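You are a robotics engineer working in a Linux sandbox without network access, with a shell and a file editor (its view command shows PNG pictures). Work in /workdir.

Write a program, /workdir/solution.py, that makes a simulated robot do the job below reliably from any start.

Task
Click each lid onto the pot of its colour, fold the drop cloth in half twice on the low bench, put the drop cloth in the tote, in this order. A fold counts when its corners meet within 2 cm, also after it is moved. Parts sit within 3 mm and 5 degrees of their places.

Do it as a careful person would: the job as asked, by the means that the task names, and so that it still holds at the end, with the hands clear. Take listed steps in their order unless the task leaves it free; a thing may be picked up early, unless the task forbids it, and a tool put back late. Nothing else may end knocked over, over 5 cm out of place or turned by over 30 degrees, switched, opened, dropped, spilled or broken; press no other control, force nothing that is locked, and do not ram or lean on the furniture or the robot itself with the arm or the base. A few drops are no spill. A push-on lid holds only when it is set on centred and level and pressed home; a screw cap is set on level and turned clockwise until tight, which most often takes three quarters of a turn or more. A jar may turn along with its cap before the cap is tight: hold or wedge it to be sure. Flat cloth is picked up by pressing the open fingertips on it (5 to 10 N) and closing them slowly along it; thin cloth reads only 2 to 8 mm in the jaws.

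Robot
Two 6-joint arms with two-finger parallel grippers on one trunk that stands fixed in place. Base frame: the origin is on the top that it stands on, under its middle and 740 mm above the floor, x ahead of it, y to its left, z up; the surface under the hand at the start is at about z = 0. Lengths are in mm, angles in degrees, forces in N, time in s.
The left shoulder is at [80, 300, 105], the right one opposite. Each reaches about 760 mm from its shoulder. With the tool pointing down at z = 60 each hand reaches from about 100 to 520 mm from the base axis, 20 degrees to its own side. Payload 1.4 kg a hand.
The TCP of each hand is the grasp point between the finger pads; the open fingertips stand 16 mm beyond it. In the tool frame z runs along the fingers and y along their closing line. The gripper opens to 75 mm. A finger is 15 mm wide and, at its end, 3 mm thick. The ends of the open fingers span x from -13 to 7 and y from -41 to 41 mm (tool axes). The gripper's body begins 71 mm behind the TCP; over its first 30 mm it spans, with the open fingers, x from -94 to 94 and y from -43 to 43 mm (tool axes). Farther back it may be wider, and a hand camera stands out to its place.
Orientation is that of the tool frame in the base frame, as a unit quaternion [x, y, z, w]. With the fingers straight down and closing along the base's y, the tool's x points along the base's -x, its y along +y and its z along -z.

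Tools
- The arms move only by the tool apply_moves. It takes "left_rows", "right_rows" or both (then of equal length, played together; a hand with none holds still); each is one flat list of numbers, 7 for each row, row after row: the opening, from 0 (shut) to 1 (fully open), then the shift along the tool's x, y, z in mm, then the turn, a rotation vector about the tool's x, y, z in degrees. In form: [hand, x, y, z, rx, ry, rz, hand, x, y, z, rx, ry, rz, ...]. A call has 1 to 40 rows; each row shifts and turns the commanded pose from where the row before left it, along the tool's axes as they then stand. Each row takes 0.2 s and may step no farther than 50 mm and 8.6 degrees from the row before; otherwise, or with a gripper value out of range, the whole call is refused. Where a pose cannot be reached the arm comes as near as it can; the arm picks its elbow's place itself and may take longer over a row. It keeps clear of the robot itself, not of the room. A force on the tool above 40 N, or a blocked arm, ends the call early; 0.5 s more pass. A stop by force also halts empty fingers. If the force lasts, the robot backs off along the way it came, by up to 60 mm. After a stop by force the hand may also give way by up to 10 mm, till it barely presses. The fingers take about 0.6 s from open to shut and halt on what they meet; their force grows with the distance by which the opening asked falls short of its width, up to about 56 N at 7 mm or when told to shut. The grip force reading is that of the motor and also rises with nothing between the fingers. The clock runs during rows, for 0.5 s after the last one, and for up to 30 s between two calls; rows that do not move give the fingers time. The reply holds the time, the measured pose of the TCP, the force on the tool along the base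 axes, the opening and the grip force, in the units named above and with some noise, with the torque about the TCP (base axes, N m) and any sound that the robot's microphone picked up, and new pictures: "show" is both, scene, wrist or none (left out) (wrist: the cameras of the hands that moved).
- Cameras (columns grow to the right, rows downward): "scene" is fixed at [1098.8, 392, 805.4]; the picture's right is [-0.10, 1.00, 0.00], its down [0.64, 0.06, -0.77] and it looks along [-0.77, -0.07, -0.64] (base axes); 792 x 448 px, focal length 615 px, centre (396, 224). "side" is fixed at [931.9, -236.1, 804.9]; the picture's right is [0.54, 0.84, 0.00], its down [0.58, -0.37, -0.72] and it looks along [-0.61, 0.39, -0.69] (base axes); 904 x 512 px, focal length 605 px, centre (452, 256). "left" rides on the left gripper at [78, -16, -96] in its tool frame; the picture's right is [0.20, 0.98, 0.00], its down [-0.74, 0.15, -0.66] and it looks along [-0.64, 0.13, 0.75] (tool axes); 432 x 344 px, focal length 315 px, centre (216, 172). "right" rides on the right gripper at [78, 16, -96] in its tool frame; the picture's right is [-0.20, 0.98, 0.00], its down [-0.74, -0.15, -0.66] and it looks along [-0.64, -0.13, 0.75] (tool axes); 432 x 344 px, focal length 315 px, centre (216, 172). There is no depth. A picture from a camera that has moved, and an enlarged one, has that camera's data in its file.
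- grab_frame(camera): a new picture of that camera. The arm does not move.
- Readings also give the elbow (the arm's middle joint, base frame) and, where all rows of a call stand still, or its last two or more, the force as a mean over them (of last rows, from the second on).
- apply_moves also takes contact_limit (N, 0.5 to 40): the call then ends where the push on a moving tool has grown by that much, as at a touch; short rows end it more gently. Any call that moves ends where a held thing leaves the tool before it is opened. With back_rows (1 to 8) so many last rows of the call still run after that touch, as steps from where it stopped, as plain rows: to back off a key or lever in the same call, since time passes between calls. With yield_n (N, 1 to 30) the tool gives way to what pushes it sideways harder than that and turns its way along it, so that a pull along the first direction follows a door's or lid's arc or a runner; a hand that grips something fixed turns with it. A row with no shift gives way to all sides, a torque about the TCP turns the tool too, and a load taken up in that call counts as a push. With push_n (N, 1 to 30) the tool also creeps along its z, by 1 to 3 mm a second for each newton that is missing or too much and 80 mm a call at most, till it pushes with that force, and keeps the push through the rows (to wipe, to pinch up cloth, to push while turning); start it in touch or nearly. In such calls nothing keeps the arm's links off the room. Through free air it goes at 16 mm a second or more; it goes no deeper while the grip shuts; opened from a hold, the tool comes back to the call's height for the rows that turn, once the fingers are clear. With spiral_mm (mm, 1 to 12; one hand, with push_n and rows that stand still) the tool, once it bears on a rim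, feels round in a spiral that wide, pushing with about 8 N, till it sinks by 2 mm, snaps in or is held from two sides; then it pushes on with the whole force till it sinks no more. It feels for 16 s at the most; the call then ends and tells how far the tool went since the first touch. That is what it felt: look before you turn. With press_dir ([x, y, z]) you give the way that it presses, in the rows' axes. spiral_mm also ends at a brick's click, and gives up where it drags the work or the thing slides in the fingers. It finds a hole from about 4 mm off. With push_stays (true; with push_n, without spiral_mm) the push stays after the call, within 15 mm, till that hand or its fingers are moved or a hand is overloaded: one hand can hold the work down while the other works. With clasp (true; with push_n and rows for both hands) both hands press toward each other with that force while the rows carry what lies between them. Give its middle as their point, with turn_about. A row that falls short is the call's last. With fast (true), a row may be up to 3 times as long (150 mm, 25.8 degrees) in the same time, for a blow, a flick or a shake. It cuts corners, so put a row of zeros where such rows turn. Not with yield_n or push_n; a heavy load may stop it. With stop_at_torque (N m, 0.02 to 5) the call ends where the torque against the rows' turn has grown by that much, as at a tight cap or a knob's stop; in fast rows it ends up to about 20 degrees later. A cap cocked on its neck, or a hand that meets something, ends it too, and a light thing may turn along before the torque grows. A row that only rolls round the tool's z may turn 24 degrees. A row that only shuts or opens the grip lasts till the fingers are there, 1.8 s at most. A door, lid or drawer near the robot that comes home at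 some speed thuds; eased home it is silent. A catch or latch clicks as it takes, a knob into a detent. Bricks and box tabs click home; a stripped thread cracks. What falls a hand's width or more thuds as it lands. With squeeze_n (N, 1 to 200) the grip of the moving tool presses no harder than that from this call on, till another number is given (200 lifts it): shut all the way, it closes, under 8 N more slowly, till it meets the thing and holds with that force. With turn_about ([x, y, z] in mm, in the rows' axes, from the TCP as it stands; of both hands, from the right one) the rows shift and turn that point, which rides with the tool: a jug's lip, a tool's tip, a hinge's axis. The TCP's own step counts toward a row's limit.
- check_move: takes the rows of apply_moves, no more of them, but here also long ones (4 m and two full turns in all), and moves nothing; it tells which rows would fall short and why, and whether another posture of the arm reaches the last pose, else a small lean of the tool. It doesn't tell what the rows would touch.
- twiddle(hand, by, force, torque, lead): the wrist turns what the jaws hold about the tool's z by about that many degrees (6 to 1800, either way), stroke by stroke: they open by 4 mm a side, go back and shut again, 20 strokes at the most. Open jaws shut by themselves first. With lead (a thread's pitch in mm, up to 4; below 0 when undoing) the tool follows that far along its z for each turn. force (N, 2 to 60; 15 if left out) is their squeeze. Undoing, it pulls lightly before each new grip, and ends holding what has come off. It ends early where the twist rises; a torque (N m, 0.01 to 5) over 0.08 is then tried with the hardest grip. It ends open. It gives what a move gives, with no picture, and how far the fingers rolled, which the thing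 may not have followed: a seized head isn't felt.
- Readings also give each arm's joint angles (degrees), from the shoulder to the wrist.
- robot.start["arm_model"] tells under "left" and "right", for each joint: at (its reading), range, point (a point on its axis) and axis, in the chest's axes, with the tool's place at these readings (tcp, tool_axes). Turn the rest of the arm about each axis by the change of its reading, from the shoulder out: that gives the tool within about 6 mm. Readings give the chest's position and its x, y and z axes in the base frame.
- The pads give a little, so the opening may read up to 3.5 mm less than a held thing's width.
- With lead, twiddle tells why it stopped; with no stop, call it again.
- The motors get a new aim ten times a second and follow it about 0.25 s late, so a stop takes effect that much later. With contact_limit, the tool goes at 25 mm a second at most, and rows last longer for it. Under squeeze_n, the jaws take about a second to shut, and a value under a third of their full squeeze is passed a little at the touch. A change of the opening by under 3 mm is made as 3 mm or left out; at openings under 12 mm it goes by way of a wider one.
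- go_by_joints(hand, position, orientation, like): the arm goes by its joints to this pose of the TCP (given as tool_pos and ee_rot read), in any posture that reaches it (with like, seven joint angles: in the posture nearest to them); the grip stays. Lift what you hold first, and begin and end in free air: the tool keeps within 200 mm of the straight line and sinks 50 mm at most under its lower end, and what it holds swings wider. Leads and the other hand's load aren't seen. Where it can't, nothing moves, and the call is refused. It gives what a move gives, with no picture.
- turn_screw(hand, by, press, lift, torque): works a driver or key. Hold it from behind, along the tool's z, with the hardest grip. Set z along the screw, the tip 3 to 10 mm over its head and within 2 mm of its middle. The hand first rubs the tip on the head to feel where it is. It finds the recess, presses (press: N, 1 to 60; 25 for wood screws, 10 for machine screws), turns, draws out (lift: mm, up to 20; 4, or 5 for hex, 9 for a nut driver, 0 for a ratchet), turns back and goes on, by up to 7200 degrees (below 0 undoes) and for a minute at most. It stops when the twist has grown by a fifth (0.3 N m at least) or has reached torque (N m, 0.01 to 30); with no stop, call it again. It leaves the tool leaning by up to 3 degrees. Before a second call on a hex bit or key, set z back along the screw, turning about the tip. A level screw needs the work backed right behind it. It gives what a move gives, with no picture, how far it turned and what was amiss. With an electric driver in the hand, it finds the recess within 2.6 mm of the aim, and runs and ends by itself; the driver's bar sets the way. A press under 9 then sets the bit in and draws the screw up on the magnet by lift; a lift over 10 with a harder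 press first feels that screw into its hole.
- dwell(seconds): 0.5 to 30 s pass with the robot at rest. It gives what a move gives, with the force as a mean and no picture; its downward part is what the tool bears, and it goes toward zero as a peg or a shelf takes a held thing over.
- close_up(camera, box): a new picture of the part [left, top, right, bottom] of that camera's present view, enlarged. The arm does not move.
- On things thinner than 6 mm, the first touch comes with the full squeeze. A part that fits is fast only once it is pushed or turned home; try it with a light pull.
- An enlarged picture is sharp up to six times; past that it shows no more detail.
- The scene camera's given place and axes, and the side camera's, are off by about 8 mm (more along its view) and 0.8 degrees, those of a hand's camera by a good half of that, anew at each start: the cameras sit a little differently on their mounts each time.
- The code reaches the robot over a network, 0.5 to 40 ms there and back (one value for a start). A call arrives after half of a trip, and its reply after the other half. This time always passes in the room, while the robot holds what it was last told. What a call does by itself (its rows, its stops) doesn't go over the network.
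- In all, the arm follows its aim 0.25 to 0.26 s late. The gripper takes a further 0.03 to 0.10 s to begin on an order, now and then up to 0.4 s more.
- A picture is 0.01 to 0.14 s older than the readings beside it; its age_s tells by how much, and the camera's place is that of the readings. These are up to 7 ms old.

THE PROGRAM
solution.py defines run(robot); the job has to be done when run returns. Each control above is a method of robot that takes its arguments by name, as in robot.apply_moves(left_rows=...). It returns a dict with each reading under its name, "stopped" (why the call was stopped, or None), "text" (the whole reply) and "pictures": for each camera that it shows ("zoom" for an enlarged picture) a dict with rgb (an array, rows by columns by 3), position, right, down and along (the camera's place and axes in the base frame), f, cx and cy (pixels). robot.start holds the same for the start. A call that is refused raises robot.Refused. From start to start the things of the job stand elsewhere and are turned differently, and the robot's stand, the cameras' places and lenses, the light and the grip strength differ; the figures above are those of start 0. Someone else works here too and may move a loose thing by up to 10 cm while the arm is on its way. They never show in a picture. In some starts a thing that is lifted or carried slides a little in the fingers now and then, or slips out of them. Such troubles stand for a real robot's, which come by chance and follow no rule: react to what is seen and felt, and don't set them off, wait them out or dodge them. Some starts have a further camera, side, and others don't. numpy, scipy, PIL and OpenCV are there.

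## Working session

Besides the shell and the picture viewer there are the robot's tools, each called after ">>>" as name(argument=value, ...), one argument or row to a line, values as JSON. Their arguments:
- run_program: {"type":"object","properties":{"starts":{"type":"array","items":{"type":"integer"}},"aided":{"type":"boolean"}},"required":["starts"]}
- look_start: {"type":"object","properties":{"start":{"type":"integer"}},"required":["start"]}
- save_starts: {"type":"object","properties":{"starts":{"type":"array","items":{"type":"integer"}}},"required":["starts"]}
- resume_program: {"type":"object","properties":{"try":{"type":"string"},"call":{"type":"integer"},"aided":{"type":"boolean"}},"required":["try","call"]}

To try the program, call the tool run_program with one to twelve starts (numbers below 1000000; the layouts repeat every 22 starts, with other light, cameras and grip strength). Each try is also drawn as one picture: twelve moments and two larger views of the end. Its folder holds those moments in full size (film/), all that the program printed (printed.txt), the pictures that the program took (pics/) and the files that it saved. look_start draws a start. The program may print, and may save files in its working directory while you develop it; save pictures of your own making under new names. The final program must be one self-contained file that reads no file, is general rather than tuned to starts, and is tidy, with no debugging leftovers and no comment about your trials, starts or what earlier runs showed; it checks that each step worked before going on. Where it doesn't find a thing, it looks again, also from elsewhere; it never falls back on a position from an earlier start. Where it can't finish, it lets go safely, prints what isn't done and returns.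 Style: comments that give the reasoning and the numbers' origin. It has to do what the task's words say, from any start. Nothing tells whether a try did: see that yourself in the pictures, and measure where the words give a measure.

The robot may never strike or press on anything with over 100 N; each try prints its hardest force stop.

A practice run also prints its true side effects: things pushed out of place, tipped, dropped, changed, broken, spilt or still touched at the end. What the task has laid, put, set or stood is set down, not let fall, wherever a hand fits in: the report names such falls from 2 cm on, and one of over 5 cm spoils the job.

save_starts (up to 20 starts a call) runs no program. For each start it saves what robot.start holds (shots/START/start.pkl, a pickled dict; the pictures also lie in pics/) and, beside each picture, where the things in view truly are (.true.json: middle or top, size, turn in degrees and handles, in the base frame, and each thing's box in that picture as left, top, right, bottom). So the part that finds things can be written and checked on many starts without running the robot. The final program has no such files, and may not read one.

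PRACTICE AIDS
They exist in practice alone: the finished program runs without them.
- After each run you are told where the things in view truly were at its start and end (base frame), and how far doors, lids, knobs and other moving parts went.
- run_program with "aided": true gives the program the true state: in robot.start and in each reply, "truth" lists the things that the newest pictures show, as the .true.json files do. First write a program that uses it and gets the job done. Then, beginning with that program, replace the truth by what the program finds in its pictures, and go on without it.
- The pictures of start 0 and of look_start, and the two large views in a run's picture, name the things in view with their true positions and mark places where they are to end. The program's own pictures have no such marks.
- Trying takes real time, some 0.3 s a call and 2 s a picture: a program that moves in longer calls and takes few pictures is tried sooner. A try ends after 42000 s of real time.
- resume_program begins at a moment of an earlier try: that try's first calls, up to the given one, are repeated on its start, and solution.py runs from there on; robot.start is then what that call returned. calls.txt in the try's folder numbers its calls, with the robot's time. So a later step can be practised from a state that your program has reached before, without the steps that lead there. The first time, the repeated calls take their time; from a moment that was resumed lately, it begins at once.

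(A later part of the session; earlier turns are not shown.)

```bash
cd /workdir; cat src/j_stow.py src/z_run.py | cut -c1-200
```

```text
# ----------------------------------------------------------------------------
# Stowing: only one arm reaches into the tote. Hung from one hand the layers would fan out,
# so the hand drags the cloth over the rim, where friction keeps them together. It leads the
# cloth by the corner where both folds meet: the rim would part the layers of an open edge.
# ----------------------------------------------------------------------------

# A packet is the frame of the folded cloth's middle. Its leading corner lies at -QUARTER.
QUARTER = np.array([WIDTH / 4, HALF_LONG / 2])
TRAIL = heading(QUARTER)  # dragged, the cloth trails this far off the packet's way ahead
HITCH = 175.0  # and it turns like a trailer of this length
SWING = 72 * DEG  # pulled more sideways than this, it would fold over
# The fingertips' way from the tote's middle: toward its far wall, along it, and up. It enters at
# one end and swings the cloth round toward the other, till its long side lies along the tote's.
# A lower hand would draw the tote along.
WAY_IN = ((-150, -95, 105), (-60, -95, 115), (25, -85, 110))
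WAY_ROUND = ((75, -48, 90), (96, 40, 70), (88, 116, 30))


def trail(tip, tail, stops):
    """Where the cloth's tail is at each of the hand's next stops."""
    tails = []
    for stop in stops:
        for tip in np.linspace(tip, stop, 10):
            tail = tip + HITCH * unit(at_height(tail - tip, 0))
        tails.append(tail)
    return np.array(tails)


class Stower(Folder):
    def packet_of(self, lower):
        frame, width = self.frame_of(lower)
        return Frames(frame(-QUARTER[0], width / 2), frame.yaw, frame.side)

    @staticmethod
    def packet_corner(packet, side):
        """The leading corner (-1) or the open ones (1)."""
        return Corner(packet(*side * QUARTER), packet.yaw + packet.side * np.pi / 4 + np.pi * (side > 0))

    def tote_frame(self, side):
        """The tote's middle, with the way ahead to its far long wall."""
        ahead = self.tote.axes[:, 1] * np.sign(self.tote.axes[:, 1] @ (self.tote.place - self.middle))
        return Frames(at_height(self.tote.place, 0), heading(ahead), side)

    # -- lining the cloth up with the tote --------------------------------------

    def find_packet(self, expected):
        """The folded cloth as the fixed cameras show it, about there."""
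        self.among(self.drapes(50), lambda: self.park(square_round(expected.origin, 120, 60, 0)))
        charts = [self.chart(shot, expected.origin, 270, 2.5, 2 * LAYER)
                  for shot in self.fixed_shots(box_corners(expected.origin, [250, 250, 5]))]
        ahead, across, turned = grid(*[np.arange(-100, 101, 5)] * 2, np.arange(-69, 70, 3) * DEG)
        packets = Frames(expected(ahead, across), expected.yaw + turned, expected.side)
        pairs = [(QUARTER * (out + at * out[::-1]) - 9 * out, QUARTER * (out + at * out[::-1]) + 9 * out)
                 for out in RING[::12, :2] for at in np.linspace(-0.8, 0.8, 7)]
        fits = outline_fits(charts, packets, pairs)
        best = fits > fits.max() - 1
        note('packet', fits.max(), best.sum(), packets.origin[best].mean(0), packets.yaw[best].mean() / DEG, 'expected', expected.origin, expected.yaw / DEG)
        if fits.max() < 9:
            return expected
        return Frames(packets.origin[best].mean(0), packets.yaw[best].mean(), expected.side)

    def make_room(self, packet):
        """Slides the cloth to where its leading corner is easy to take, and the others have room
        to swing round the trailer's axle."""
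        x, y = grid(*[np.arange(-200, 201, 20)] * 2)
        shifts = np.c_[x, y, 0 * x]
        corners = self.packet_corner(Frames(packet.origin + shifts, packet.yaw + 0 * x, packet.side), -1)
        places = scoop(26).place(corners)
        cost = (self.strain_at_bench(self.stower, places, corners.inward, 20, True, 69, alone=True)[0] / 2
                + shortfall(self.room(places + HITCH * along(corners.inward), 30), 185, 0) / 4
                + norm(shifts) / 40 + 3 * shifts.any(1))
        note('room', cost[len(cost) // 2], cost.min(), shifts[cost.argmin()])
        shift = shifts[cost.argmin()]
        if cost.min() < cost[len(cost) // 2]:
            # Drawn from ahead of its middle, the cloth does not turn.
            self.set_jaws({self.near: 30})
            if self.slide(self.near, packet.origin + 3 * LAYER * UP + 30 * unit(shift), shift, 10,
                          cloth=self.drapes(35)):
                see(self, 'shoved')
                return self.find_packet(Frames(packet.origin + shift, packet.yaw, packet.side))
        return packet

    def way_to_tote(self, tip, tail, tote):
        """The hand's stops, round the cloth till that trails behind it, and on over the rim."""
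        stops = [at_height(tip, 15)]
        for goal in WAY_IN:
            while tote.measure(stops[-1])[0] < goal[0] - 25 and len(stops) < 30:
                pull = heading(stops[-1] - tail)
                tip = stops[-1] + 50 * along(pull + np.clip(wrap(heading(tote(*goal) - stops[-1]) - pull), -SWING, SWING))
                tail = tip + HITCH * unit(at_height(tail - tip, 0))
                stops.append(at_height(tip, np.clip(150 - self.from_tote(tip), 28, goal[2])))
        return np.array(stops)

    def leading_yaw(self, corner, tote):
        """Whether the hand faces the cloth or away from it: as the way winds up its wrist less."""
        tail = corner.place + HITCH * along(corner.inward)
        stops = self.way_to_tote(corner.place, tail, tote)
        rolls = heading(trail(corner.place, tail, stops) - stops) - heading(stops - self.stower.base)
        return min((0, np.pi), key=lambda yaw: np.abs(wrap(rolls + yaw)).max())

    # -- over the rim -----------------------------------------------------------

    def drag(self, arm, stops, tail):
        """Leads the cloth through these stops. The hand turns along with the cloth, whose tail
        is at first in this place. Gives where it is then."""
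        postures = [arm.q]
        for stop, tail in zip(stops, trail(arm.tip, tail, stops)):
            postures.append(self.upright(arm, stop, heading(tail - stop) + arm.hold.yaw, postures[-1]))
        note('clear', self.clearance(arm, through(postures, 12), touch=30).min())
        if not self.follow({arm: through(postures, 12)}, 90, rest=1):
            raise Trouble(f"the cloth was not carried through: {self.stop}")
        see(self, 'stow')
        return tail

    def cloth_on_rim(self):
        """How long a part of the tote's rim shows its colour to no fixed camera."""
        tote, middle = self.tote, Tote.HALF - Tote.WALL / 2
        turning = np.array([(1, 1), (-1, 1), (-1, -1), (1, -1), (1, 1)]) * middle
        rim = tote.place + np.c_[through(turning, 25), np.full(100, Tote.HEIGHT)] @ tote.axes.T
        seen, blue = np.zeros((2, 100), bool)
        for shot in self.fixed_shots(box_corners(tote.place + 30 * UP, [220, 200, 30])):
            keep(self, shot, 'rim')
            near = rim[:, None] + np.vstack([4 * RING[::12], 9 * RING[::12], -8 * UP])
            seen |= shot.sees(rim)
            blue |= shot.sees(rim) & (shot.sample(shot.scores["blue"], near).max(1) > 0.4)
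        note('rim', seen.sum(), np.flatnonzero(seen & ~blue))
        return (seen & ~blue).mean() * 4 * middle.sum()

    def stow(self, lower):
        """Puts the folded cloth in the tote, and sees that its corners still meet. Gives what is amiss."""
        self.look_for_tote()
        arm, packet = self.stower, self.make_room(self.find_packet(self.packet_of(lower)))
        corner, tote = self.packet_corner(packet, -1), self.tote_frame(packet.side)
        corner = self.take_stack(arm, corner, scoop(26, 4, self.leading_yaw(corner, tote)), spread=20)
        see(self, 'scooped')
        tail = arm.tip + HITCH * along(corner.inward)
        stops = self.way_to_tote(arm.tip, tail, tote)
        note('way', np.array(stops).round().tolist())
        tail = self.drag(arm, stops, tail)
        self.find_tote(self.tote.place)
        tote = self.tote_frame(packet.side)
        tail = self.drag(arm, [tote(*stop) for stop in WAY_ROUND], tail)
        # Raising the hand draws the cloth's tail in.
        for up in (130, 170):
            if self.cloth_on_rim() <= 25:
                break
            self.drag(arm, [at_height(arm.tip, up), arm.tip], tail)
        yaw = heading(tail - arm.tip) - packet.side * TRAIL
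        packet = Frames(at_height(arm.tip + 125 * unit(tail - arm.tip), 0), yaw, packet.side)
        self.lift_off([arm])
        self.stowed = True
        self.carry({arm: [at_height(arm.tip - 30 * unit(at_height(arm.tip - arm.base, 0)), 130)]})
        save(self, 'in', packet=packet)
        self.look_for_tote()
        see(self, 'stowed')
        gap = self.check_stack(arm, self.packet_corner(packet, 1), 4, GAP_ALLOWED).gap
        self.look_for_tote()
        see(self, 'end')
        if self.cloth_on_rim() > 25:
            self.begin_anew("the cloth hangs over the tote's rim")
            return ["the cloth hangs over the tote's rim"]
        return [] if gap <= GAP_ALLOWED else ["the cloth's corners are not seen to meet"]


# ----------------------------------------------------------------------------
# The job
# ----------------------------------------------------------------------------

def put_cloth_away(worker):
    """Gives what could not be done. After a setback the cloth is taken up as it lies."""
    for attempt in itertools.count(1):
        try:
            if not any(arm.hold for arm in worker.arms):
                worker.look_for_tote()
            return worker.stow(worker.fold_again(worker.fold_once()))
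        except SETBACKS as trouble:
            note('TROUBLE', trouble, '' if isinstance(trouble, Trouble) else traceback.format_exc())
            see(worker, 'trouble')
            last = worker.reply["clock"] > PATIENCE or attempt > 60
            with suppress(*SETBACKS):
                worker.regroup(last)
            if last:
                return [f"the cloth is not folded and stowed: {trouble}"]


def do_job(worker):
    """Gives what could not be done."""
    for _ in range(3):
        with suppress(*SETBACKS):
            worker.survey()
            break
    else:
        return ["the whole job, since the cameras do not find the pots"]
    undone = worker.fit_lids()
    save(worker, 'lids')
    return undone + put_cloth_away(worker)


def run(robot):
    undone = do_job(Stower(robot))
    print("Not done: " + "; ".join(undone) if undone else "Done.")
```

```bash
cd /workdir; sed -n 1,290p src/i_fold.py | cut -c1-200
```

```text
# ----------------------------------------------------------------------------
# Folding: the cloth hangs by one edge, its lower half is dragged onto the bench,
# and the hands come back over it to the lower edge.
# ----------------------------------------------------------------------------

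HALF_LONG = LENGTH / 2 - 4  # the bend takes up a little
# A hanging edge digs in and rolls under, unless it is dragged for about 100 mm while it barely
# bears on the bench. The hands' way for that: ahead of where the edge comes to lie, and up from
# where it just touches.
DRAG_WAY = ((-85, 8), (115, -52))
# For the second fold the hands lift the far side and so drag the near one toward them, to about
# this far from where the far side lay. There the far hand reaches it.
DRAGGED = 190.0
# The hands' stops, as ahead, in from the side's ends, up and the share of their turn: from where
# the far side lay, and then from the near one. The arc keeps the cloth taut, or it would crease
# short of its middle. The side itself stays slack, or its hem would stay flopped over.
SIDE_WAY = ((35, 30, 45, 0), (0, 30, 110, 0.1), (-30, 30, 190, 0.25))
ARC_OVER = ((-155, 30, 150, 0.45), (-105, 30, 125, 0.65))
ARC_DOWN = ((-80, 30, 98, 0.85), (-58, 28, 64, 1), (-42, 22, 40, 1))
ARC_END = ((-26, 22, 22, 1),)
# The corners have to meet within 20 mm, of which the stack's height takes some.
GAP_ALLOWED = 17.0
PATIENCE = 1700.0  # s on the robot's clock, after which the cloth gets no new attempt


def outline_fits(charts, frames, pairs):
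    """For each frame, how many of these pairs of places show cloth and wood, in this order."""
    # 1 is cloth, -1 wood, 0 unseen.
    evidence = np.clip(sum(2 * chart.cloth - chart.seen for chart in charts), -1, 1)
    return sum(np.maximum(np.minimum(charts[0].at(evidence, frames(*inner)),
                                     -charts[0].at(evidence, frames(*outer))), 0)
               for inner, outer in pairs)


def fit_edge(charts, frame, width):
    """The frame near this one whose open edge and sides part cloth from wood best, or None."""
    ahead, across, skew = grid(np.arange(-100, 171, 5), np.arange(-70, 71, 5), np.arange(-32, 33, 2) * DEG)
    frames = Frames(frame(ahead, width / 2 + across), frame.yaw + skew, frame.side)
    frames.origin = frames(0, -width / 2)
    if not charts:
        return None
    pairs = [((7, at), (-7, at)) for at in np.linspace(10, width - 10, 20)]
    pairs += [((at, side + way), (at, side - way)) for at in np.linspace(10, 100, 7)
              for side, way in ((0, 7), (width, -7))]
    fits = outline_fits(charts, frames, pairs)
    fits -= np.abs(across) / 60  # with no side in view, the cloth is where it was meant to be
    near = fits > fits.max() - 1
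    note('fit', fits.max(), near.sum(), frames.origin[near].mean(0), frames.origin[near].std(0), frames.yaw[near].mean() / DEG)
    if fits.max() < 8:
        return None
    return Frames(frames.origin[near].mean(0), frames.yaw[near].mean(), frame.side)


class Folder(Spreader):
    doubts = 0  # how often a stack's top corner did not show

    # A frame's origin is the far hand's corner of an edge; the rest of the cloth lies ahead.

    def inward(self, arm, frame):
        """The bisector of the edge's corner on this arm's side."""
        return frame.yaw + (1 if arm is self.far else -1) * frame.side * np.pi / 4

    def corner_of(self, arm, frame, width):
        return Corner(frame(0, width * (arm is self.near)), self.inward(arm, frame))

    def frame_of(self, corners):
        """The frame whose edge runs between these two corners, and that edge's length."""
        far, near, side = corners[self.far].place, corners[self.near].place, self.near.side
        return Frames(at_height(far, 0), heading(near - far) - side * np.pi / 2, side), norm(near - far)

    def side_of(self, frame):
        """The frame of the far side of the cloth that is folded once."""
        return Frames(frame(HALF_LONG), frame.yaw + frame.side * np.pi / 2, frame.side)

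    def fence(self, arm, frame, span):
        """The way from this hand to the other one on an edge."""
        return frame(0, span if arm is self.far else -span) - frame(0)

    def strain_at_corner(self, arm, frames, width, pinch, **options):
        corner = self.corner_of(arm, frames, width)
        return self.strain_at_bench(arm, pinch.place(corner), corner.inward + pinch.yaw, spread=15,
                                    opening=pinch.opening, alone=True, **options)[0]

    def strain_at_edge(self, frames):
        return sum(self.strain_at_corner(arm, frames, WIDTH, nip(1, frames.side), both_ways=True,
                                         fence=self.fence(arm, frames, SHORT)) for arm in self.arms)

    def strain_at_end(self, frames):
        """At the end of the second fold the far arm is stretched and its wrist wound up, and the
        near arm is cramped."""
        side = self.side_of(frames)
        far, near = ((side(DRAGGED - 17, across) - arm.base)[..., :2]
                     for arm, across in ((self.far, 17), (self.near, HALF_LONG - 17)))
        roll = np.abs(wrap(heading(far) - frames.yaw + frames.side * np.pi / 4)) / DEG
        return (shortfall(-norm(far), -600, -750) / 8 + shortfall(norm(near), 260, 195) / 8
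                + shortfall(-roll, -100, -150) / 4)

    def strain_of_both_folds(self, frames):
        side = self.side_of(frames)
        return self.strain_at_edge(frames) + self.strain_at_end(frames) + sum(
            self.strain_at_corner(arm, side, HALF_LONG, nip(2, -side.side)) for arm in self.arms)

    def plan_fold(self):
        """The frame in which the cloth's lower edge is to lie."""
        def lying(f):
            # No finger comes to the fold's near end, so that may lie right at the bench's edge.
            rooms = [np.min([self.room(f(ahead, share * WIDTH), 45 * share) for share in np.linspace(0, 1, 4)], 0)
                     for ahead in (DRAG_WAY[0][0], -10, LENGTH / 4, LENGTH / 2)]
            return self.strain_at_end(f) + shortfall(rooms[0], 30, -5) / 5 + sum(
                shortfall(room, 50, 12) / 5 + shortfall(room, 25, 12) for room in rooms[1:])

        def holding(f):
            # If it must be, a hand begins its drag a little late.
            return sum(self.strain_aloft(arm, f(0.54 * LONG, across, 0.45 * LONG))
                       + np.minimum(*(self.strain_aloft(arm, f(DRAG_WAY[0][0] + late, across, LONG - 20)) + late / 2
                                      for late in (0, 30)))
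                       for arm, across in ((self.far, 22), (self.near, WIDTH - 22)))

        def folding(f):
            return sum(self.strain_of_both_folds(Frames(f(ahead), f.yaw, f.side))
                       for ahead in (-10, 15)) / 2 - self.strain_at_end(f)

        return cheapest(self.frames(np.arange(-45, 46, 5), 10), lying, holding, folding)

    def carry_edge(self, frame, width, span, stops, sags=(0, 0), **options):
        """Takes the held edge through these places (ahead, up); each hand lower by its sag."""
        ways = {arm: [frame(ahead, (width + side * span) / 2, up - sag) for ahead, up in stops]
                for arm, side, sag in zip((self.far, self.near), (-1, 1), sags)}
        self.carry(ways, **options)

    def look_back(self, arm, frame, width):
        """The hand turns about its fingertips till its camera sees the lower edge."""
        yaw, lean, swing = grid(np.arange(60, 151, 10), np.arange(-30, 46, 10), np.arange(-45, 46, 10))
        inward = np.sign(self.inward(arm, frame) - frame.yaw)
        tools = tool_axes(frame.yaw + inward * yaw * DEG, lean * DEG, swing * DEG)
        q, mount = arm.for_tip(arm.tip, tools), self.mounts[arm]
        edge = frame(*grid(np.array([-40, 20, 80]), np.linspace(-30, width + 30, 9)))
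        seen = (edge - arm.tip) @ tools @ mount.tool.T + mount.tcp + mount.tool @ TIP
        # The shut fingers hide a wedge below their tips.
        across, down = np.moveaxis(mount.pixel(seen) - mount.pixel(mount.tcp + mount.tool @ TIP), -1, 0)
        share = (mount.shows(seen, 8) & (np.abs(across) > 0.6 * down + 15)).mean(1)
        cost = (30 * (1 - share) + yaw / 30 + np.hypot(lean, swing) / 20
                + shortfall(arm.room_in_joints(q) / DEG, 12, 5)
                + shortfall(self.gap_between(arm, q), 40, 20) / 4)
        best = cost.argmin()
        note('look back', arm.name, cost[best], share[best], yaw[best], lean[best], swing[best])
        if np.isfinite(cost[best]) and share[best] > 0.15:
            _, axes = pose_line(arm.pose, (arm.pose[0], tools[best]))
            path = arm.for_tip(arm.tip, axes)
            self.follow({arm: path if arm.room_in_joints(path).min() > 0 else joint_line(arm.q, q[best])})
            return self.hand_shot(arm)
        return None

    def lay_lower_half(self, frame, width, span, hang, sags, wishes):
        """Gives the frame in which the lower edge has come to lie, if it shows."""
        (back, high), (ahead, low) = DRAG_WAY
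        self.carry_edge(frame, width, span, [(back, hang + 30)], sags, wishes=wishes, speed=180,
                        rest=2, ease=GENTLY)
        see(self, 'hang')
        for stops in ([(back + 3, hang + high), (ahead, hang + low), (0.55 * hang, 0.5 * hang)],
                      [(0.38 * hang, 0.28 * hang)]):
            self.carry_edge(frame, width, span, stops, sags, speed=130)
            shots = [self.look_back(arm, frame, width) for arm in (self.far, self.near)]
            laid = fit_edge([self.chart(shot, frame(50, width / 2), width / 2 + 130, 2.5)
                             for shot in shots if shot], frame, width)
            if laid:
                break
        see(self, 'half')
        return laid

    def chart_below(self, arm, corner, half, jutting):
        """The view of a corner from a hand that holds cloth inward of it, jutting out of the jaws."""
        chart = self.chart(self.hand_shot(arm), corner.place, half, 0.9)
        chart.hide(arm.tip - jutting * along(corner.inward), along(corner.inward))
        return chart

    def leaves_layer(self, arm, corner):
        """Raises a pinch, inward so that it draws at nothing, and tells whether cloth still lies there."""
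        inward = along(corner.inward)
        self.carry({arm: [arm.tip + 30 * UP + 45 * inward]}, speed=80)
        chart = self.chart_below(arm, corner, 70, 28)
        offsets = chart.places - corner.place
        wedge = offsets @ inward > np.abs(offsets @ np.cross(UP, inward)) - 8
        note('behind', chart.cloth[wedge].sum() * chart.step ** 2, 'of', chart.seen[wedge].sum())
        see(self, 'raised', arm, corner, False)
        return chart.cloth[wedge].sum() * chart.step ** 2 > 100

    def approach_stack(self, arm, corner, pinch, **options):
        """Brings the open fingers over a corner that lies about there. Gives it as seen, and
        their attitude."""
        for _ in range(4):
            tool, chart = self.approach(arm, corner, pinch, **options)
            seen = chart.stack(corner, 40)
            if seen and norm(seen.place - corner.place) < 25:
                return seen, tool
            if not seen:
                self.set_jaws({arm: JAW})
                shot = self.look_at(arm, corner.place, corner.inward, self.drapes(50))
                seen = shot and self.chart(shot, corner.place, 170).stack(corner, 105)
            corner = seen or corner
        raise Trouble("a corner of the cloth is not in sight")

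    def take_stack(self, arm, corner, pinch, loose=False, **options):
        """Pinches a stack's corner; of loose layers none may be left. Gives the corner as seen."""
        for variant in pinch.variants():
            corner, tool = self.approach_stack(arm, corner, variant, **options)
            if self.close_on(arm, corner, variant, tool):
                tip = arm.tip
                if not (loose and self.leaves_layer(arm, corner)):
                    return corner
                self.begin_anew("a layer of the cloth has stayed behind")
                self.carry({arm: [at_height(tip, 18), at_height(tip, 7)]}, speed=50, rest=1)
                self.let_go([arm], 45)
        raise Trouble("a corner of the cloth is not to be had")

    def find_lower_corners(self, frame, width, span):
        """The hands creep back toward the lower edge till their cameras have its corners from
        close by. The held edge stays slack; taut, its hem would flop over and dig in."""
        found = {}
        for ahead, up in ((75, 50), (50, 35), (35, 25)):
            self.carry_edge(frame, width, span - 16, [(ahead, up)], speed=80)
            shifts = []
            for arm in self.arms:
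                expected = self.corner_of(arm, frame, width)
                corner = self.chart_below(arm, expected, 115, 8).stack(expected, 45 if found else 70)
                note('lower', arm.name, expected.place, corner)
                if corner:
                    shifts.append(corner.place - expected.place)
                if corner and corner.hemmed:
                    found[arm] = corner
            if shifts:
                frame = Frames(frame.origin + np.mean(shifts, 0), frame.yaw, frame.side)
        return found

    def span_of(self, width):
        """The hands' distance when they hold an edge of this width."""
        return width - sum(arm.hold.inset[0] for arm in self.arms)

    def double_over(self, frame, width, strain, both_ways=False):
        """Brings the held edge over the lower one. Gives that one's corners, if they lie flat
        and where the strain of what follows is low."""
        arms, span, hang = (self.far, self.near), self.span_of(width), LONG - 11
        wishes = {arm: self.plan_touch(arm, frame(25, (width + side * span) / 2),
                                       self.inward(arm, frame) + arm.hold.yaw, alone=True, both_ways=both_ways,
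                                       fence=self.fence(arm, frame, span))
                  for arm, side in zip(arms, (-1, 1))}
        aimed, missed, least = frame, [], strain(frame)[0]
        sags = np.zeros(2)  # how much lower each hand must go
        for attempt in range(7):
            if self.near.tip[2] < 300:
                self.carry_edge(aimed, width, span - 15, [(60, 120), (130, 0.75 * hang), (20, hang + 30)],
                                wishes=wishes, speed=180)
            laid = self.lay_lower_half(aimed, width, span, hang, sags, wishes) or frame
            if max(norm(laid(0, at) - frame(0, at)) for at in (0, width)) < 50 + 10 * attempt:
                # Held cloth hangs straight down, so the hands must stay lower than they are
                # ahead, or the bend rolls too far.
                stops = [(0.5 * hang, 0.45 * hang), (0.3 * hang, 0.26 * hang)]
                self.carry_edge(laid, width, span - 16, stops[int(laid.measure(self.near.tip)[0] < 0.4 * hang):],
                                speed=130)
                lower = self.find_lower_corners(laid, width, span)
                missed += [arm for arm in arms if arm not in lower]
                if max(map(missed.count, arms)) > 1:
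                    break
                if len(lower) == 2:
                    laid = self.frame_of(lower)[0]
                    note('strain', strain(laid)[0], 'planned', least)
                    if strain(laid)[0] < least + 10 * (1 + attempt):
                        return lower
            # A side that hangs short touches late, and so lands too far ahead.
            ahead, across = np.transpose([frame.measure(laid(0, at)) - [0, at] for at in (0, width)])
            note('laid', ahead, across, 'sags', sags)
            # It lands 2 mm farther back for each mm of sag, and a tilt swings it sideways.
            change = np.clip(sags + 0.45 * ahead, -45, 85) - sags
            sags = sags + change
            aimed = Frames(aimed(0, -across.mean() - 1.5 * (change[0] - change[1])), frame.yaw, frame.side)
        # Either that hold is twisted after all, or the corner below it has a lasting crease.
        max(arms, key=missed.count).hold.fit = False
        return None

    def change_ends(self, lower):
        """The hands put their worn holds down and nip the lower corners. Gives their distance."""
        frame, width = self.frame_of(lower)
        self.carry_edge(frame, width, self.span_of(width), [(130, 80), (145, 30)], speed=130)
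        self.let_go(self.arms, 45)
        see(self, 'put')
        self.pat(lower)
        taken = {arm: self.take_stack(arm, lower[arm], nip(1, frame.side), spread=15, both_ways=True,
                                      fence=self.fence(arm, frame, width - 20))
```

```bash
cd /workdir; sed -n 291,560p src/i_fold.py | cut -c1-200
```

```text
                 for arm in (self.far, self.near)}
        for arm in self.arms:
            arm.hold.neat = arm.hold.fit = True
        see(self, 'nipped')
        return self.frame_of(taken)[1]

    def set_down_on(self, lower):
        """Lets the held corners go onto these."""
        def tips(up):
            return {arm: c.place + turn(2, c.inward) @ arm.hold.inset + up * UP
                    for arm, c in lower.items()}

        for up in (18, 9):
            self.carry({arm: [tip] for arm, tip in tips(up).items()}, speed=50, rest=1)
        for arm, tip in tips(7).items():
            self.settle(arm, tip, 2, 3)
            note('placed', arm.name, arm.tip - tip, 'yaw off', wrap(yaw_of(arm.pose[1]) - lower[arm].inward - arm.hold.yaw) / DEG, 'inset', arm.hold.inset, 'lower', lower[arm], 'clear', self.clearance
            see(self, 'placed', arm, lower[arm])
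        see(self, 'placed')
        self.let_go(list(lower), 45)

    def pat(self, corners):
        """A pinch leaves its corner curled up. The hands stroke it outward and down."""
        def move(speed, *stops):
            self.carry({arm: [c.place + inset * along(c.inward) + up * UP for inset, up in stops]
                        for arm, c in corners.items()}, speed=speed, rest=1)

        self.set_jaws({arm: 14 for arm in corners}, 2)
        move(90, (46, 40), (44, 19))
        move(40, (20, 10), (14, 3))
        for arm in corners:
            self.bear(arm, -6 * UP)
            note('pat', arm.name, (arm.tip - corners[arm].place) @ turn(2, corners[arm].inward), self.reply[arm.name + '_force'])
            self.bear(arm, 0 * UP, 2)
        move(90, (12, 20), (12, 45))
        self.set_jaws({arm: 45 for arm in corners})

    # -- checking the corners ---------------------------------------------------

    def measure_stack(self, arm, corner, layers):
        """A stack's corner as seen from above, with its top layer's if that shows."""
        self.set_jaws({arm: JAW})
        for distance, reach in ((220, 45), (340, 110), (220, 45)):
            shot = self.look_at(arm, corner.place + 20 * along(corner.inward), corner.inward,
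                                self.drapes(35), distance)
            seen = shot and self.chart(shot, corner.place, reach + 80).stack(corner, reach)
            corner = seen or corner
            if seen and distance < 300:
                shot = self.enlarge(shot, box_corners(corner.place + 35 * along(corner.inward), [70, 70, 5]))
                chart = self.chart(shot, corner.place, 110, 0.5, layers * LAYER - 1)
                corner = chart.stack(corner, 15) or corner
                corner.top = chart.top_corner(corner)
                see(self, 'measured %s' % (None if corner.top is None else corner.top @ turn(2, corner.inward)), arm, corner, False)
                break
        return corner

    def look_over(self, arm, lower, layers):
        """Measures a corner that has just been laid on the lower one. That is covered as far as
        the outline has grown, less the 3 mm that the pat draws the whole stack along."""
        seen = self.chart(self.hand_shot(arm), lower.place, 100, 0.9, LAYER).stack(lower, 40) or lower
        see(self, 'over %s' % ((seen.place - lower.place) @ turn(2, lower.inward)), arm, lower, False)
        stack = self.measure_stack(arm, seen, layers)
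        edges = np.array([lower.edge(side)[0] for side in (-1, 1)])
        covered = np.maximum(edges @ (lower.place - seen.place) - 3, 0)
        if layers == 2 and stack.top is not None:
            covered *= edges @ stack.top < 4
        stack.covered = covered @ edges
        note('gap', arm.name, stack.gap, 'covered', stack.covered @ turn(2, stack.inward))
        return stack

    def check_stack(self, arm, corner, layers, allowed):
        corner = self.measure_stack(arm, corner, layers)
        if corner.gap > allowed:
            self.begin_anew("the cloth's corners do not meet")
        return corner

    def lay_again(self, stacks):
        """Takes the top layer off by its corners, far enough for the fold to roll either way,
        and brings it back. Gives the lower corners."""
        frame, width = self.frame_of(stacks)
        for arm in (self.far, self.near):
            top = 10 * along(stacks[arm].inward) if stacks[arm].top is None else stacks[arm].top
            self.take_stack(arm, stacks[arm], skim(frame.side, top), spread=15, both_ways=True,
                            fence=self.fence(arm, frame, width - 20))
        span = self.span_of(width)
        self.carry_edge(frame, width, span - 16, [(70, 45), (260, 185), (235, 210), (140, 120)], speed=130)
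        lower = self.find_lower_corners(frame, width, span)
        if len(lower) < 2:
            raise Trouble("the cloth's lower edge does not lie flat")
        return lower

    def begin_anew(self, why):
        """Gives up an attempt that has gone badly, if there is time for some more."""
        if self.reply["clock"] < 0.7 * PATIENCE:
            raise Trouble(why)

    def fold_once(self):
        """Gives the two pairs of open corners."""
        if self.stowed:
            self.take_out()
        frame = self.plan_fold()
        for _ in range(3):
            self.take_short_edge()
            save(self, 'short')
            lower = self.double_over(frame, WIDTH, self.strain_at_edge, both_ways=True)
            if lower:
                width = self.change_ends(lower)
                save(self, 'nipped', width=width, frame=frame)
                lower = self.double_over(frame, width, self.strain_of_both_folds)
            if lower:
                break
        else:
            raise Trouble("the cloth's lower edge does not lie flat")
        return self.match_corners(lower)

    def match_corners(self, lower):
        """A corner unfolds a little differently each time it is let go, so the top layer is laid
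        again till both corners meet closely; that leaves room for the errors still to come."""
        for allowed in (9, 11, 12, 13, 15):
            self.set_down_on(lower)
            self.pat(lower)
            stacks = {arm: self.look_over(arm, lower[arm], 2) for arm in self.arms}
            see(self, 'patted')
            if max(stack.gap for stack in stacks.values()) < allowed:
                break
            if allowed < 15:
                lower = self.lay_again(stacks)
        else:
            self.begin_anew("the cloth's corners do not meet")
        self.among(self.drapes(50), lambda: self.park(stacks[self.far].place[None], [self.far]))
        save(self, 'once', lower=stacks)
        return stacks

    # -- the second fold ------------------------------------------------------

    def upright(self, arm, tip, yaw, last, beside=None, fence=None):
        """The posture for the fingertips at this place and about this yaw that tilts the hand
        least, and keeps off the other arm's posture or behind a fence."""
        off, tilt, way = grid(np.arange(-45, 46, 15), np.arange(0, 61, 6), np.arange(0, 360, 20))
        tools = (from_rotvec(np.cross(along(way * DEG), UP) * tilt[:, None] * DEG)
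                 @ tool_axes(yaw + off * DEG))
        # Out of reach, the hand stays short of the place.
        for short in (0, 15, 30, 45, 60):
            q = arm.for_tip(tip - short * unit(at_height(tip - arm.base, 0)), tools)
            cost = (np.abs(off) / 5 + tilt / 8 + shortfall(arm.room_in_joints(q) / DEG, 14, 5) / 2
                    + np.nan_to_num(norm(q - last)) / (30 * DEG))
            if fence is not None:
                cost += shortfall(norm(fence) - self.bulge(arm, tools, fence, 10), 90, 40) / 8
            good = np.isfinite(cost)
            q, cost = q[good], cost[good]
            if good.any():
                cost += shortfall(self.clearance(arm, q, 30, touch=30), 20, 5) / 3
                if beside is not None:
                    cost += shortfall(self.gap_between(arm, q, beside), 35, 5) / 3
            if np.isfinite(cost).any():
                return q[cost.argmin()]
        raise Trouble(f"the {arm.name} hand finds no room over the cloth")

    def turn_over(self, side, stops, speed=100):
        """Takes the held side through its stops: the far and the near hand's places, and how much
        of the turn is done. A nip stays untwisted if its hand makes a quarter turn on the way."""
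        far, near = self.far, self.near
        postures = {arm: [arm.q] for arm in (far, near)}
        for far_tip, near_tip, turned in stops:
            yaws = {arm: self.inward(arm, side) + 2 * turned * (side.yaw - self.inward(arm, side))
                    - side.side * np.pi / 2 for arm in postures}
            postures[far].append(self.upright(far, far_tip, yaws[far], postures[far][-1],
                                              fence=near_tip - far_tip))
            postures[near].append(self.upright(near, near_tip, yaws[near], postures[near][-1],
                                               beside=postures[far][-1]))
        paths = {arm: through(postures[arm], 10) for arm in postures}
        note('turn', stops[-1], 'gap', self.gap_between(far, paths[far], paths[near]).min(), [np.arccos(-a.forward(paths[a][9::10])[1][:, 2, 2]) / DEG for a in paths])
        if not self.follow(paths, speed, rest=1):
            raise Trouble(f"the cloth was not carried through: {self.stop}")

    def turn_side(self, side, stops):
        """The same for stops that are given from the side's frame."""
        self.turn_over(side, [(side(ahead, inset, up), side(ahead, HALF_LONG - inset, up), turned)
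                              for ahead, inset, up, turned in stops])

    def take_side(self, side, top):
        """Nips the far side's two corners: the open ones first, since the other pinch draws at
        the cloth and could part them. Gives the side's frame as seen."""
        far, near, pinch = self.far, self.near, nip(2, -side.side)
        corners = {arm: self.corner_of(arm, side, HALF_LONG) for arm in self.arms}
        between = nip(2, -side.side, 0 if top is None else 0.5 * top)
        corners[near] = self.take_stack(near, corners[near], between, loose=True, spread=15)
        place = pinch.place(corners[far])
        tool = self.plan_touch(far, place, corners[far].inward + pinch.yaw, spread=15,
                               opening=pinch.opening, alone=True)
        aside = self.upright(near, near.tip, yaw_of(near.pose[1]), near.q,
                             beside=far.for_tip(place + 20 * UP, tool))
        self.follow({near: joint_line(near.q, aside)}, 80)
        corners[far] = self.take_stack(far, corners[far], pinch, spread=15)
        side, width = self.frame_of(corners)
        return Frames(side(0, (width - HALF_LONG) / 2), side.yaw, side.side)

    def find_stacks(self, side):
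        """The hands creep down their arc while their cameras find the lower side's corners."""
        edge, found = Frames(side(DRAGGED), side.yaw + np.pi, -side.side), {}
        for stop in ARC_DOWN:
            self.turn_side(Frames(edge.origin, side.yaw, side.side), [stop])
            for arm in self.arms:
                expected = self.corner_of(arm, edge, HALF_LONG)
                seen = self.chart(self.hand_shot(arm), expected.place, 110, 1.0).stack(expected, 45)
                if seen:
                    found[arm] = seen
            if found:
                edge.origin = edge.origin + np.mean([
                    corner.place - self.corner_of(arm, edge, HALF_LONG).place for arm, corner in found.items()], 0)
            see(self, 'creep')
        return {arm: found.get(arm) or self.corner_of(arm, edge, HALF_LONG) for arm in self.arms}

    def fold_again(self, lower):
        side = self.take_side(self.side_of(self.frame_of(lower)[0]), lower[self.far].top)
        see(self, 'side')
        self.turn_side(side, SIDE_WAY)
        see(self, 'dragged')
        self.turn_side(Frames(side(DRAGGED), side.yaw, side.side), ARC_OVER)
        return self.end_fold(side)

    def end_fold(self, side):
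        far, near = self.far, self.near
        lower = self.find_stacks(side)
        # The open corners matter most, so the hands go by them.
        edge, width = self.frame_of(lower)
        edge.origin = edge(0, width - HALF_LONG)
        self.turn_side(edge, ARC_END)
        # The far hand lets go first, so that the side is never taut between the two.
        far.wish = far.pose[1]
        self.carry({far: [edge(-20, 20, 14)]}, speed=50, rest=1)
        self.lift_off([far])
        self.carry({far: [at_height(far.tip, 110)]})
        self.among(self.drapes(50), lambda: self.park(lower[far].place[None], [far]))
        self.follow({near: joint_line(near.q, self.upright(near, near.tip, yaw_of(near.pose[1]), near.q))}, 80)
        near.wish = near.pose[1]
        corner = self.chart_below(near, lower[near], 80, 8).stack(lower[near], 20) or lower[near]
        note('again', corner.place - lower[near].place)
        tip = corner.place + 15 * along(corner.inward) + 11 * UP
        self.carry({near: [tip + 6 * UP, tip]}, speed=50, rest=1)
        self.settle(near, tip, 2, 3)
        see(self, 'placed', near, corner)
        self.lift_off([near])
        see(self, 'let', near, corner)
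        self.pat({near: corner})
        lower[near] = self.look_over(near, corner, 4)
        see(self, 'squared')
        save(self, 'twice', lower=lower)
        if lower[near].gap > GAP_ALLOWED:
            self.begin_anew("the cloth's corners do not meet")
        return lower

    def lift_off(self, arms):
        """Opens the jaws just enough for the cloth to drop out, and draws the hands straight up."""
        self.set_jaws({arm: 20 for arm in arms}, 2)
        for arm in arms:
            arm.hold = None
            arm.wish = arm.pose[1]
        self.carry({arm: [arm.tip + 45 * UP] for arm in arms}, speed=80)
        self.set_jaws({arm: 45 for arm in arms})
```

```bash
cd /workdir; cat src/f_hands.py | cut -c1-200
```

```text
# ----------------------------------------------------------------------------
# Handling cloth: where the fingertips go matters, the hand's attitude less
# ----------------------------------------------------------------------------

def posture(arm, tip, wish, seed, rounds=4):
    """Joint angles near the seed that bring the fingertips there, with the tool's axes as
    near to the wish as the joints' ranges let them be."""
    q = seed.copy()
    low, high = arm.ends(9 * DEG)
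    high[2] = 45 * DEG  # bent further, the elbow brings the hand too near the arm's foot
    for _ in range(rounds):
        points, axes, tool = arm.chain(q)
        at = points[6] + tool @ TIP
        excess = np.clip(q, low, high) - q
        # Weights in mm per radian: attitude, joint ends, size of the step.
        slopes = np.vstack([np.cross(axes, at - points[:6]).T, 8 * axes.T,
                            np.diag(40.0 * (excess != 0)), 6 * np.eye(6)])
        misfit = np.r_[tip - at, 8 * to_rotvec(wish @ tool.T), 40 * excess, np.zeros(6)]
        step = np.linalg.lstsq(slopes, misfit, rcond=None)[0]
        q += step / max(1, np.abs(step).max() / (4 * DEG))
    return q


def through(stops, count):
    """So many points on each leg of the way through these stops."""
    return np.vstack([np.linspace(a, b, count + 1)[1:] for a, b in zip(stops, stops[1:])])


def blend(start, end, shares):
    """Tool axes so far on the way from start to end."""
    return start @ from_rotvec(to_rotvec(start.swapaxes(-1, -2) @ end) * np.clip(shares, 0, 1)[:, None])


def yaw_of(tool):
    """The yaw of tool_axes."""
    return heading(tool[..., 1]) - np.pi / 2


class Layer:
    """Cloth that lies anywhere on the bench up to this height."""

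    def __init__(self, height):
        self.height = height

    def distance(self, points):
        return points[..., 2] - self.height


class Drape:
    """Cloth that hangs from a hand."""

    def __init__(self, tip):
        self.tip = tip

    def distance(self, points):
        return post_distance(points, self.tip, 45, self.tip[2] - 20)


class Hands(LidFitter):
    stowed = False  # whether the cloth lies in the tote

    # -- planning -------------------------------------------------------------

    def from_front(self, points):
        """How far these places lie from the bench's front edge, 230 mm beyond the board's middle."""
        return self.board_pose[0][0] + 230 - points[..., 0]

    def from_tote(self, points):
        return box_distance(points, self.tote.place, heading(self.tote.axes[:, 0]), np.r_[Tote.HALF, 999])

    def room(self, points, overhang=0.0):
        """How far these places lie from all that stands on the bench, and from its front edge."""
        if self.stowed:
            return -self.from_tote(points) - Tote.WALL
        # What stands on the board keeps 15 mm from its edge.
        above, points = points[..., 2] > 25, at_height(points, 0)
        gaps = [self.from_board(points) + 15 * above,
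                self.from_tote(points), self.from_front(points) + overhang, points[..., 0] + 60,
                norm(points) - 60]
        gaps += [box_distance(points, at_height(arm.base, 0), 0, [45, 105, 999])
                 for arm in self.arms]
        gaps += [norm(points - at_height(lid.place, 0)) - Lid.RADIUS for lid in self.lids.values()]
        return np.min(gaps, 0)

    def room_for_fingers(self, places, tools, opening):
        return np.minimum(*(self.room(places + side * (opening / 2 + 4) * tools[..., 1])
                            for side in (-1, 1)))

    @staticmethod
    def bulge(arm, tools, way, opening):
        """How far the hand stands out beyond its fingertips in this direction."""
        spheres = arm.hand_bulk(opening)
        return ((unit(way)[..., None, :] @ tools)[..., 0, :] @ (spheres[:, :3] - TIP).T
                + spheres[:, 3]).max(-1)

    def strain_aloft(self, arm, tips):
        """The cost of holding the fingertips at these places (N, 3) in the air."""
        leans = np.arange(0, 121, 12)
        tools = tool_axes(heading(tips - arm.base)[:, None] + 0 * leans, leans * DEG)
        q = arm.for_tip(tips[:, None], tools)
        cost = shortfall(arm.room_in_joints(q) / DEG, 20, 8) / 2 + leans / 60
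        q = q[np.arange(len(q)), cost.argmin(1)]
        return (cost.min(1) + shortfall(self.clearance(arm, q, 0), 45, 15) / 10
                + shortfall(norm((tips - arm.base)[:, :2]), 270, 205) / 20
                + np.where(tips[:, 2] < 95, shortfall(self.from_tote(tips), 60, 25) / 8, 0))

    def strain_at_bench(self, arm, places, yaws, spread=30, both_ways=False, opening=50,
                        fence=None, alone=False):
        """For each place the cost and the tool axes of the easiest way to touch it, facing
        within so many degrees of its yaw (or, both ways, of the opposite one). A fence is the
        way from there to where the other hand will be."""
        places, yaws = np.atleast_2d(places), np.atleast_1d(yaws)
        single = len(places) == 1
        off, back, lean = grid(np.arange(-spread, spread + 1, 5 if single else 15),
                               np.arange(1 + both_ways), np.arange(-20, 46, 5 if single else 10))
        tools = tool_axes(yaws[:, None] + (off + 180 * back) * DEG, lean * DEG + 0 * yaws[:, None])
        q = np.array([arm.for_tip(places[:, None] + up * UP, tools) for up in (0, 45)])
        cost = shortfall(arm.room_in_joints(q).min(0) / DEG, 14, 4)
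        cost += np.abs(lean - 8) / 8 + np.abs(off) / 5 + 4 * back
        cost += shortfall(self.room_for_fingers(places[:, None], tools, opening), 25, 10) / 3
        if fence is not None:
            fence = np.atleast_2d(fence)[:, None]
            cost += shortfall(norm(fence) / 2 - self.bulge(arm, tools, fence, opening), 32, 20) / 2
        rows, best = np.arange(len(places))[:, None], np.argsort(cost)[:, :150 if single else 5]
        q, cost = q[:, rows, best], cost[rows, best]
        cost += shortfall(self.clearance(arm, q[0], opening, touch=30), 25, 4) / 3
        if single and not alone:
            cost += shortfall(self.gap_between(arm, q).min(0), 35, 8) / 3
        return cost.min(1), tools[rows[:, 0], best[rows[:, 0], cost.argmin(1)]]

    def plan_touch(self, arm, place, yaw, **options):
        cost, tools = self.strain_at_bench(arm, place, yaw, **options)
        if np.isinf(cost[0]):
            raise Trouble(f"the cloth lies out of the {arm.name} hand's reach")
        return tools[0]

    # -- moving ---------------------------------------------------------------

    def tip_path(self, arm, tips, wish=None):
        """A joint path along these fingertip places. The attitude goes over to a new wish,
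        and as the hand rises to fingers that point outward, which reach highest."""
        # The wrist cannot hold the hand up right in front of its own foot.
        out = (tips - arm.base) * [1, 1, 0]
        tips = tips + unit(out) * np.maximum(np.minimum(215, 120 + tips[:, 2] / 2) - norm(out), 0)[:, None]
        old, arm.wish = arm.wish, arm.wish if wish is None else wish
        lows = pose_line((UP, old), (UP, arm.wish), len(tips) + 1)[1][1:]
        # Rolled so, the jaws lie flat in the plane of the hanging cloth.
        roll = -70 * DEG * np.sin(arm.hold.yaw) if arm.hold else 0.0
        highs = tool_axes(heading(tips - arm.base), 70 * DEG + 0 * tips[:, 2]) @ turn(2, roll)
        axes = blend(lows, highs, (tips[:, 2] - 130) / 380)
        path = [arm.q]
        for tip, wanted in zip(tips, blend(arm.pose[1], axes, np.arange(1, len(tips) + 1) / 20)):
            path.append(posture(arm, tip, wanted, path[-1]))
        place, tool = arm.forward(np.array(path[1:]))
        if norm(place + tool @ TIP - tips).max() > 40:
            raise Trouble(f"the {arm.name} arm cannot reach")

    def carry(self, ways, wishes=None, speed=150.0, rest=0, ease=(2, 3)):
        """Moves these arms' fingertips together through their stops."""
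        paths = {arm: self.tip_path(arm, through([arm.tip, *stops], max(4, 48 // len(stops))),
                                    (wishes or {}).get(arm)) for arm, stops in ways.items()}
        arm = next(iter(paths))
        note('carry', {a.name: ways[a][-1] for a in ways}, 'gap', self.gap_between(arm, paths[arm], paths.get(self.other(arm))).min(), 'clear', [int(self.clearance(a, paths[a], touch=60).min()) for a 
        if not self.follow(paths, speed, rest, ease):
            raise Trouble(f"the cloth was not carried through: {self.stop}")

    def look_at(self, arm, target, yaw, cloth, distance=270):
        """A picture of a place from about that far, as steep as can be, facing about this way;
        None if the camera cannot get there."""
        off, lean, far = grid(np.arange(-90, 91, 15), np.arange(-25, 46, 10),
                              np.arange(220, 461, 40))
        tools, mount = tool_axes(yaw + off * DEG, lean * DEG), self.mounts[arm]
        sight = tools @ (mount.ray(mount.size * [0.5, 0.28]) @ mount.tool)
        q = arm.inverse(target - far[:, None] * sight - tools @ mount.mount[0], tools)
        cost = np.abs(off) / 12 + np.abs(far - distance) / 30 + 12 * (1 + sight[:, 2])
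        cost += shortfall(arm.room_in_joints(q) / DEG, 12, 4)
        # Pots and tote, 62 mm high, should not stand in the line of sight.
        cost += shortfall(self.room(target + 62 * sight / sight[:, 2:]), 45, -np.inf) / 6

        def go():
            free = np.flatnonzero(self.is_free(arm, q, 20))
            for k in free[np.argsort(cost[free])][:8]:
                path = self.route(arm, q[k])
                if path is not None and self.follow({arm: path}, 260):
                    return self.hand_shot(arm)
            return None

        return self.among(cloth, go)

    def press_on(self, arm, place, tool, force):
        """From just above: presses the fingertips on the cloth. False if one stands on a thing."""
        self.straight(arm, place + 7 * UP - tool @ TIP, tool, speed=50, rest=1)
        self.settle(arm, place + 6 * UP, 3, 3)
        self.dip(arm, arm.tip[2] - place[2])
        self.bear(arm, -force * UP)
        arm.wish = tool
        note('pressed', arm.tip - place, self.reply[arm.name + '_force'], 'level', np.arcsin(arm.pose[1][2, 1]) / DEG)
        # The joints' friction adds up to 7 N to what the press reads.
        if self.reply[arm.name + "_force"][2] > force + 11:
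            self.bear(arm, 0 * UP, 2)
            return False
        return True

    def sweep_finger(self, arm, sweep):
        """Narrows the jaws while the hand moves along, so that one fingertip stays where it is
        and the other goes about this way. The jaws follow only steps of over 3 mm."""
        place, tool = arm.pose
        line = at_height(tool[:, 1], 0) * np.sign(tool[:, 1] @ sweep)
        steps = norm(sweep) * np.r_[np.linspace(0, 1, int(norm(sweep) / 3.4) + 1)[1:], 1, 1]
        aims = self.aims_for(arm, arm.inverse(place + np.outer(steps, line) / 2, tool))
        self.send({arm: aims}, {arm: (arm.opening - steps) / JAW})

    def shut_on_cloth(self, arm, force, sweep):
        """Gives the width at which the jaws have halted."""
        if sweep.any():
            self.sweep_finger(arm, sweep)
        # Under squeeze_n the jaws shut slowly, and then keep squeezing as the cloth gives.
        # Rows that stand quite still would each wait for the fingers.
        stir = np.outer(np.arange(8) % 2, np.eye(6)[5]) * 0.3 * DEG
        if not self.send({arm: arm.aim + stir}, {arm: np.zeros(8)}, squeeze_n=50):
            self.bear(arm, -force * UP)
            self.send({arm: [arm.aim] * 2}, squeeze_n=50)
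        self.bear(arm, 0 * UP, 2)
        note('shut', arm.tip, arm.opening, arm.squeeze)
        return arm.opening
```

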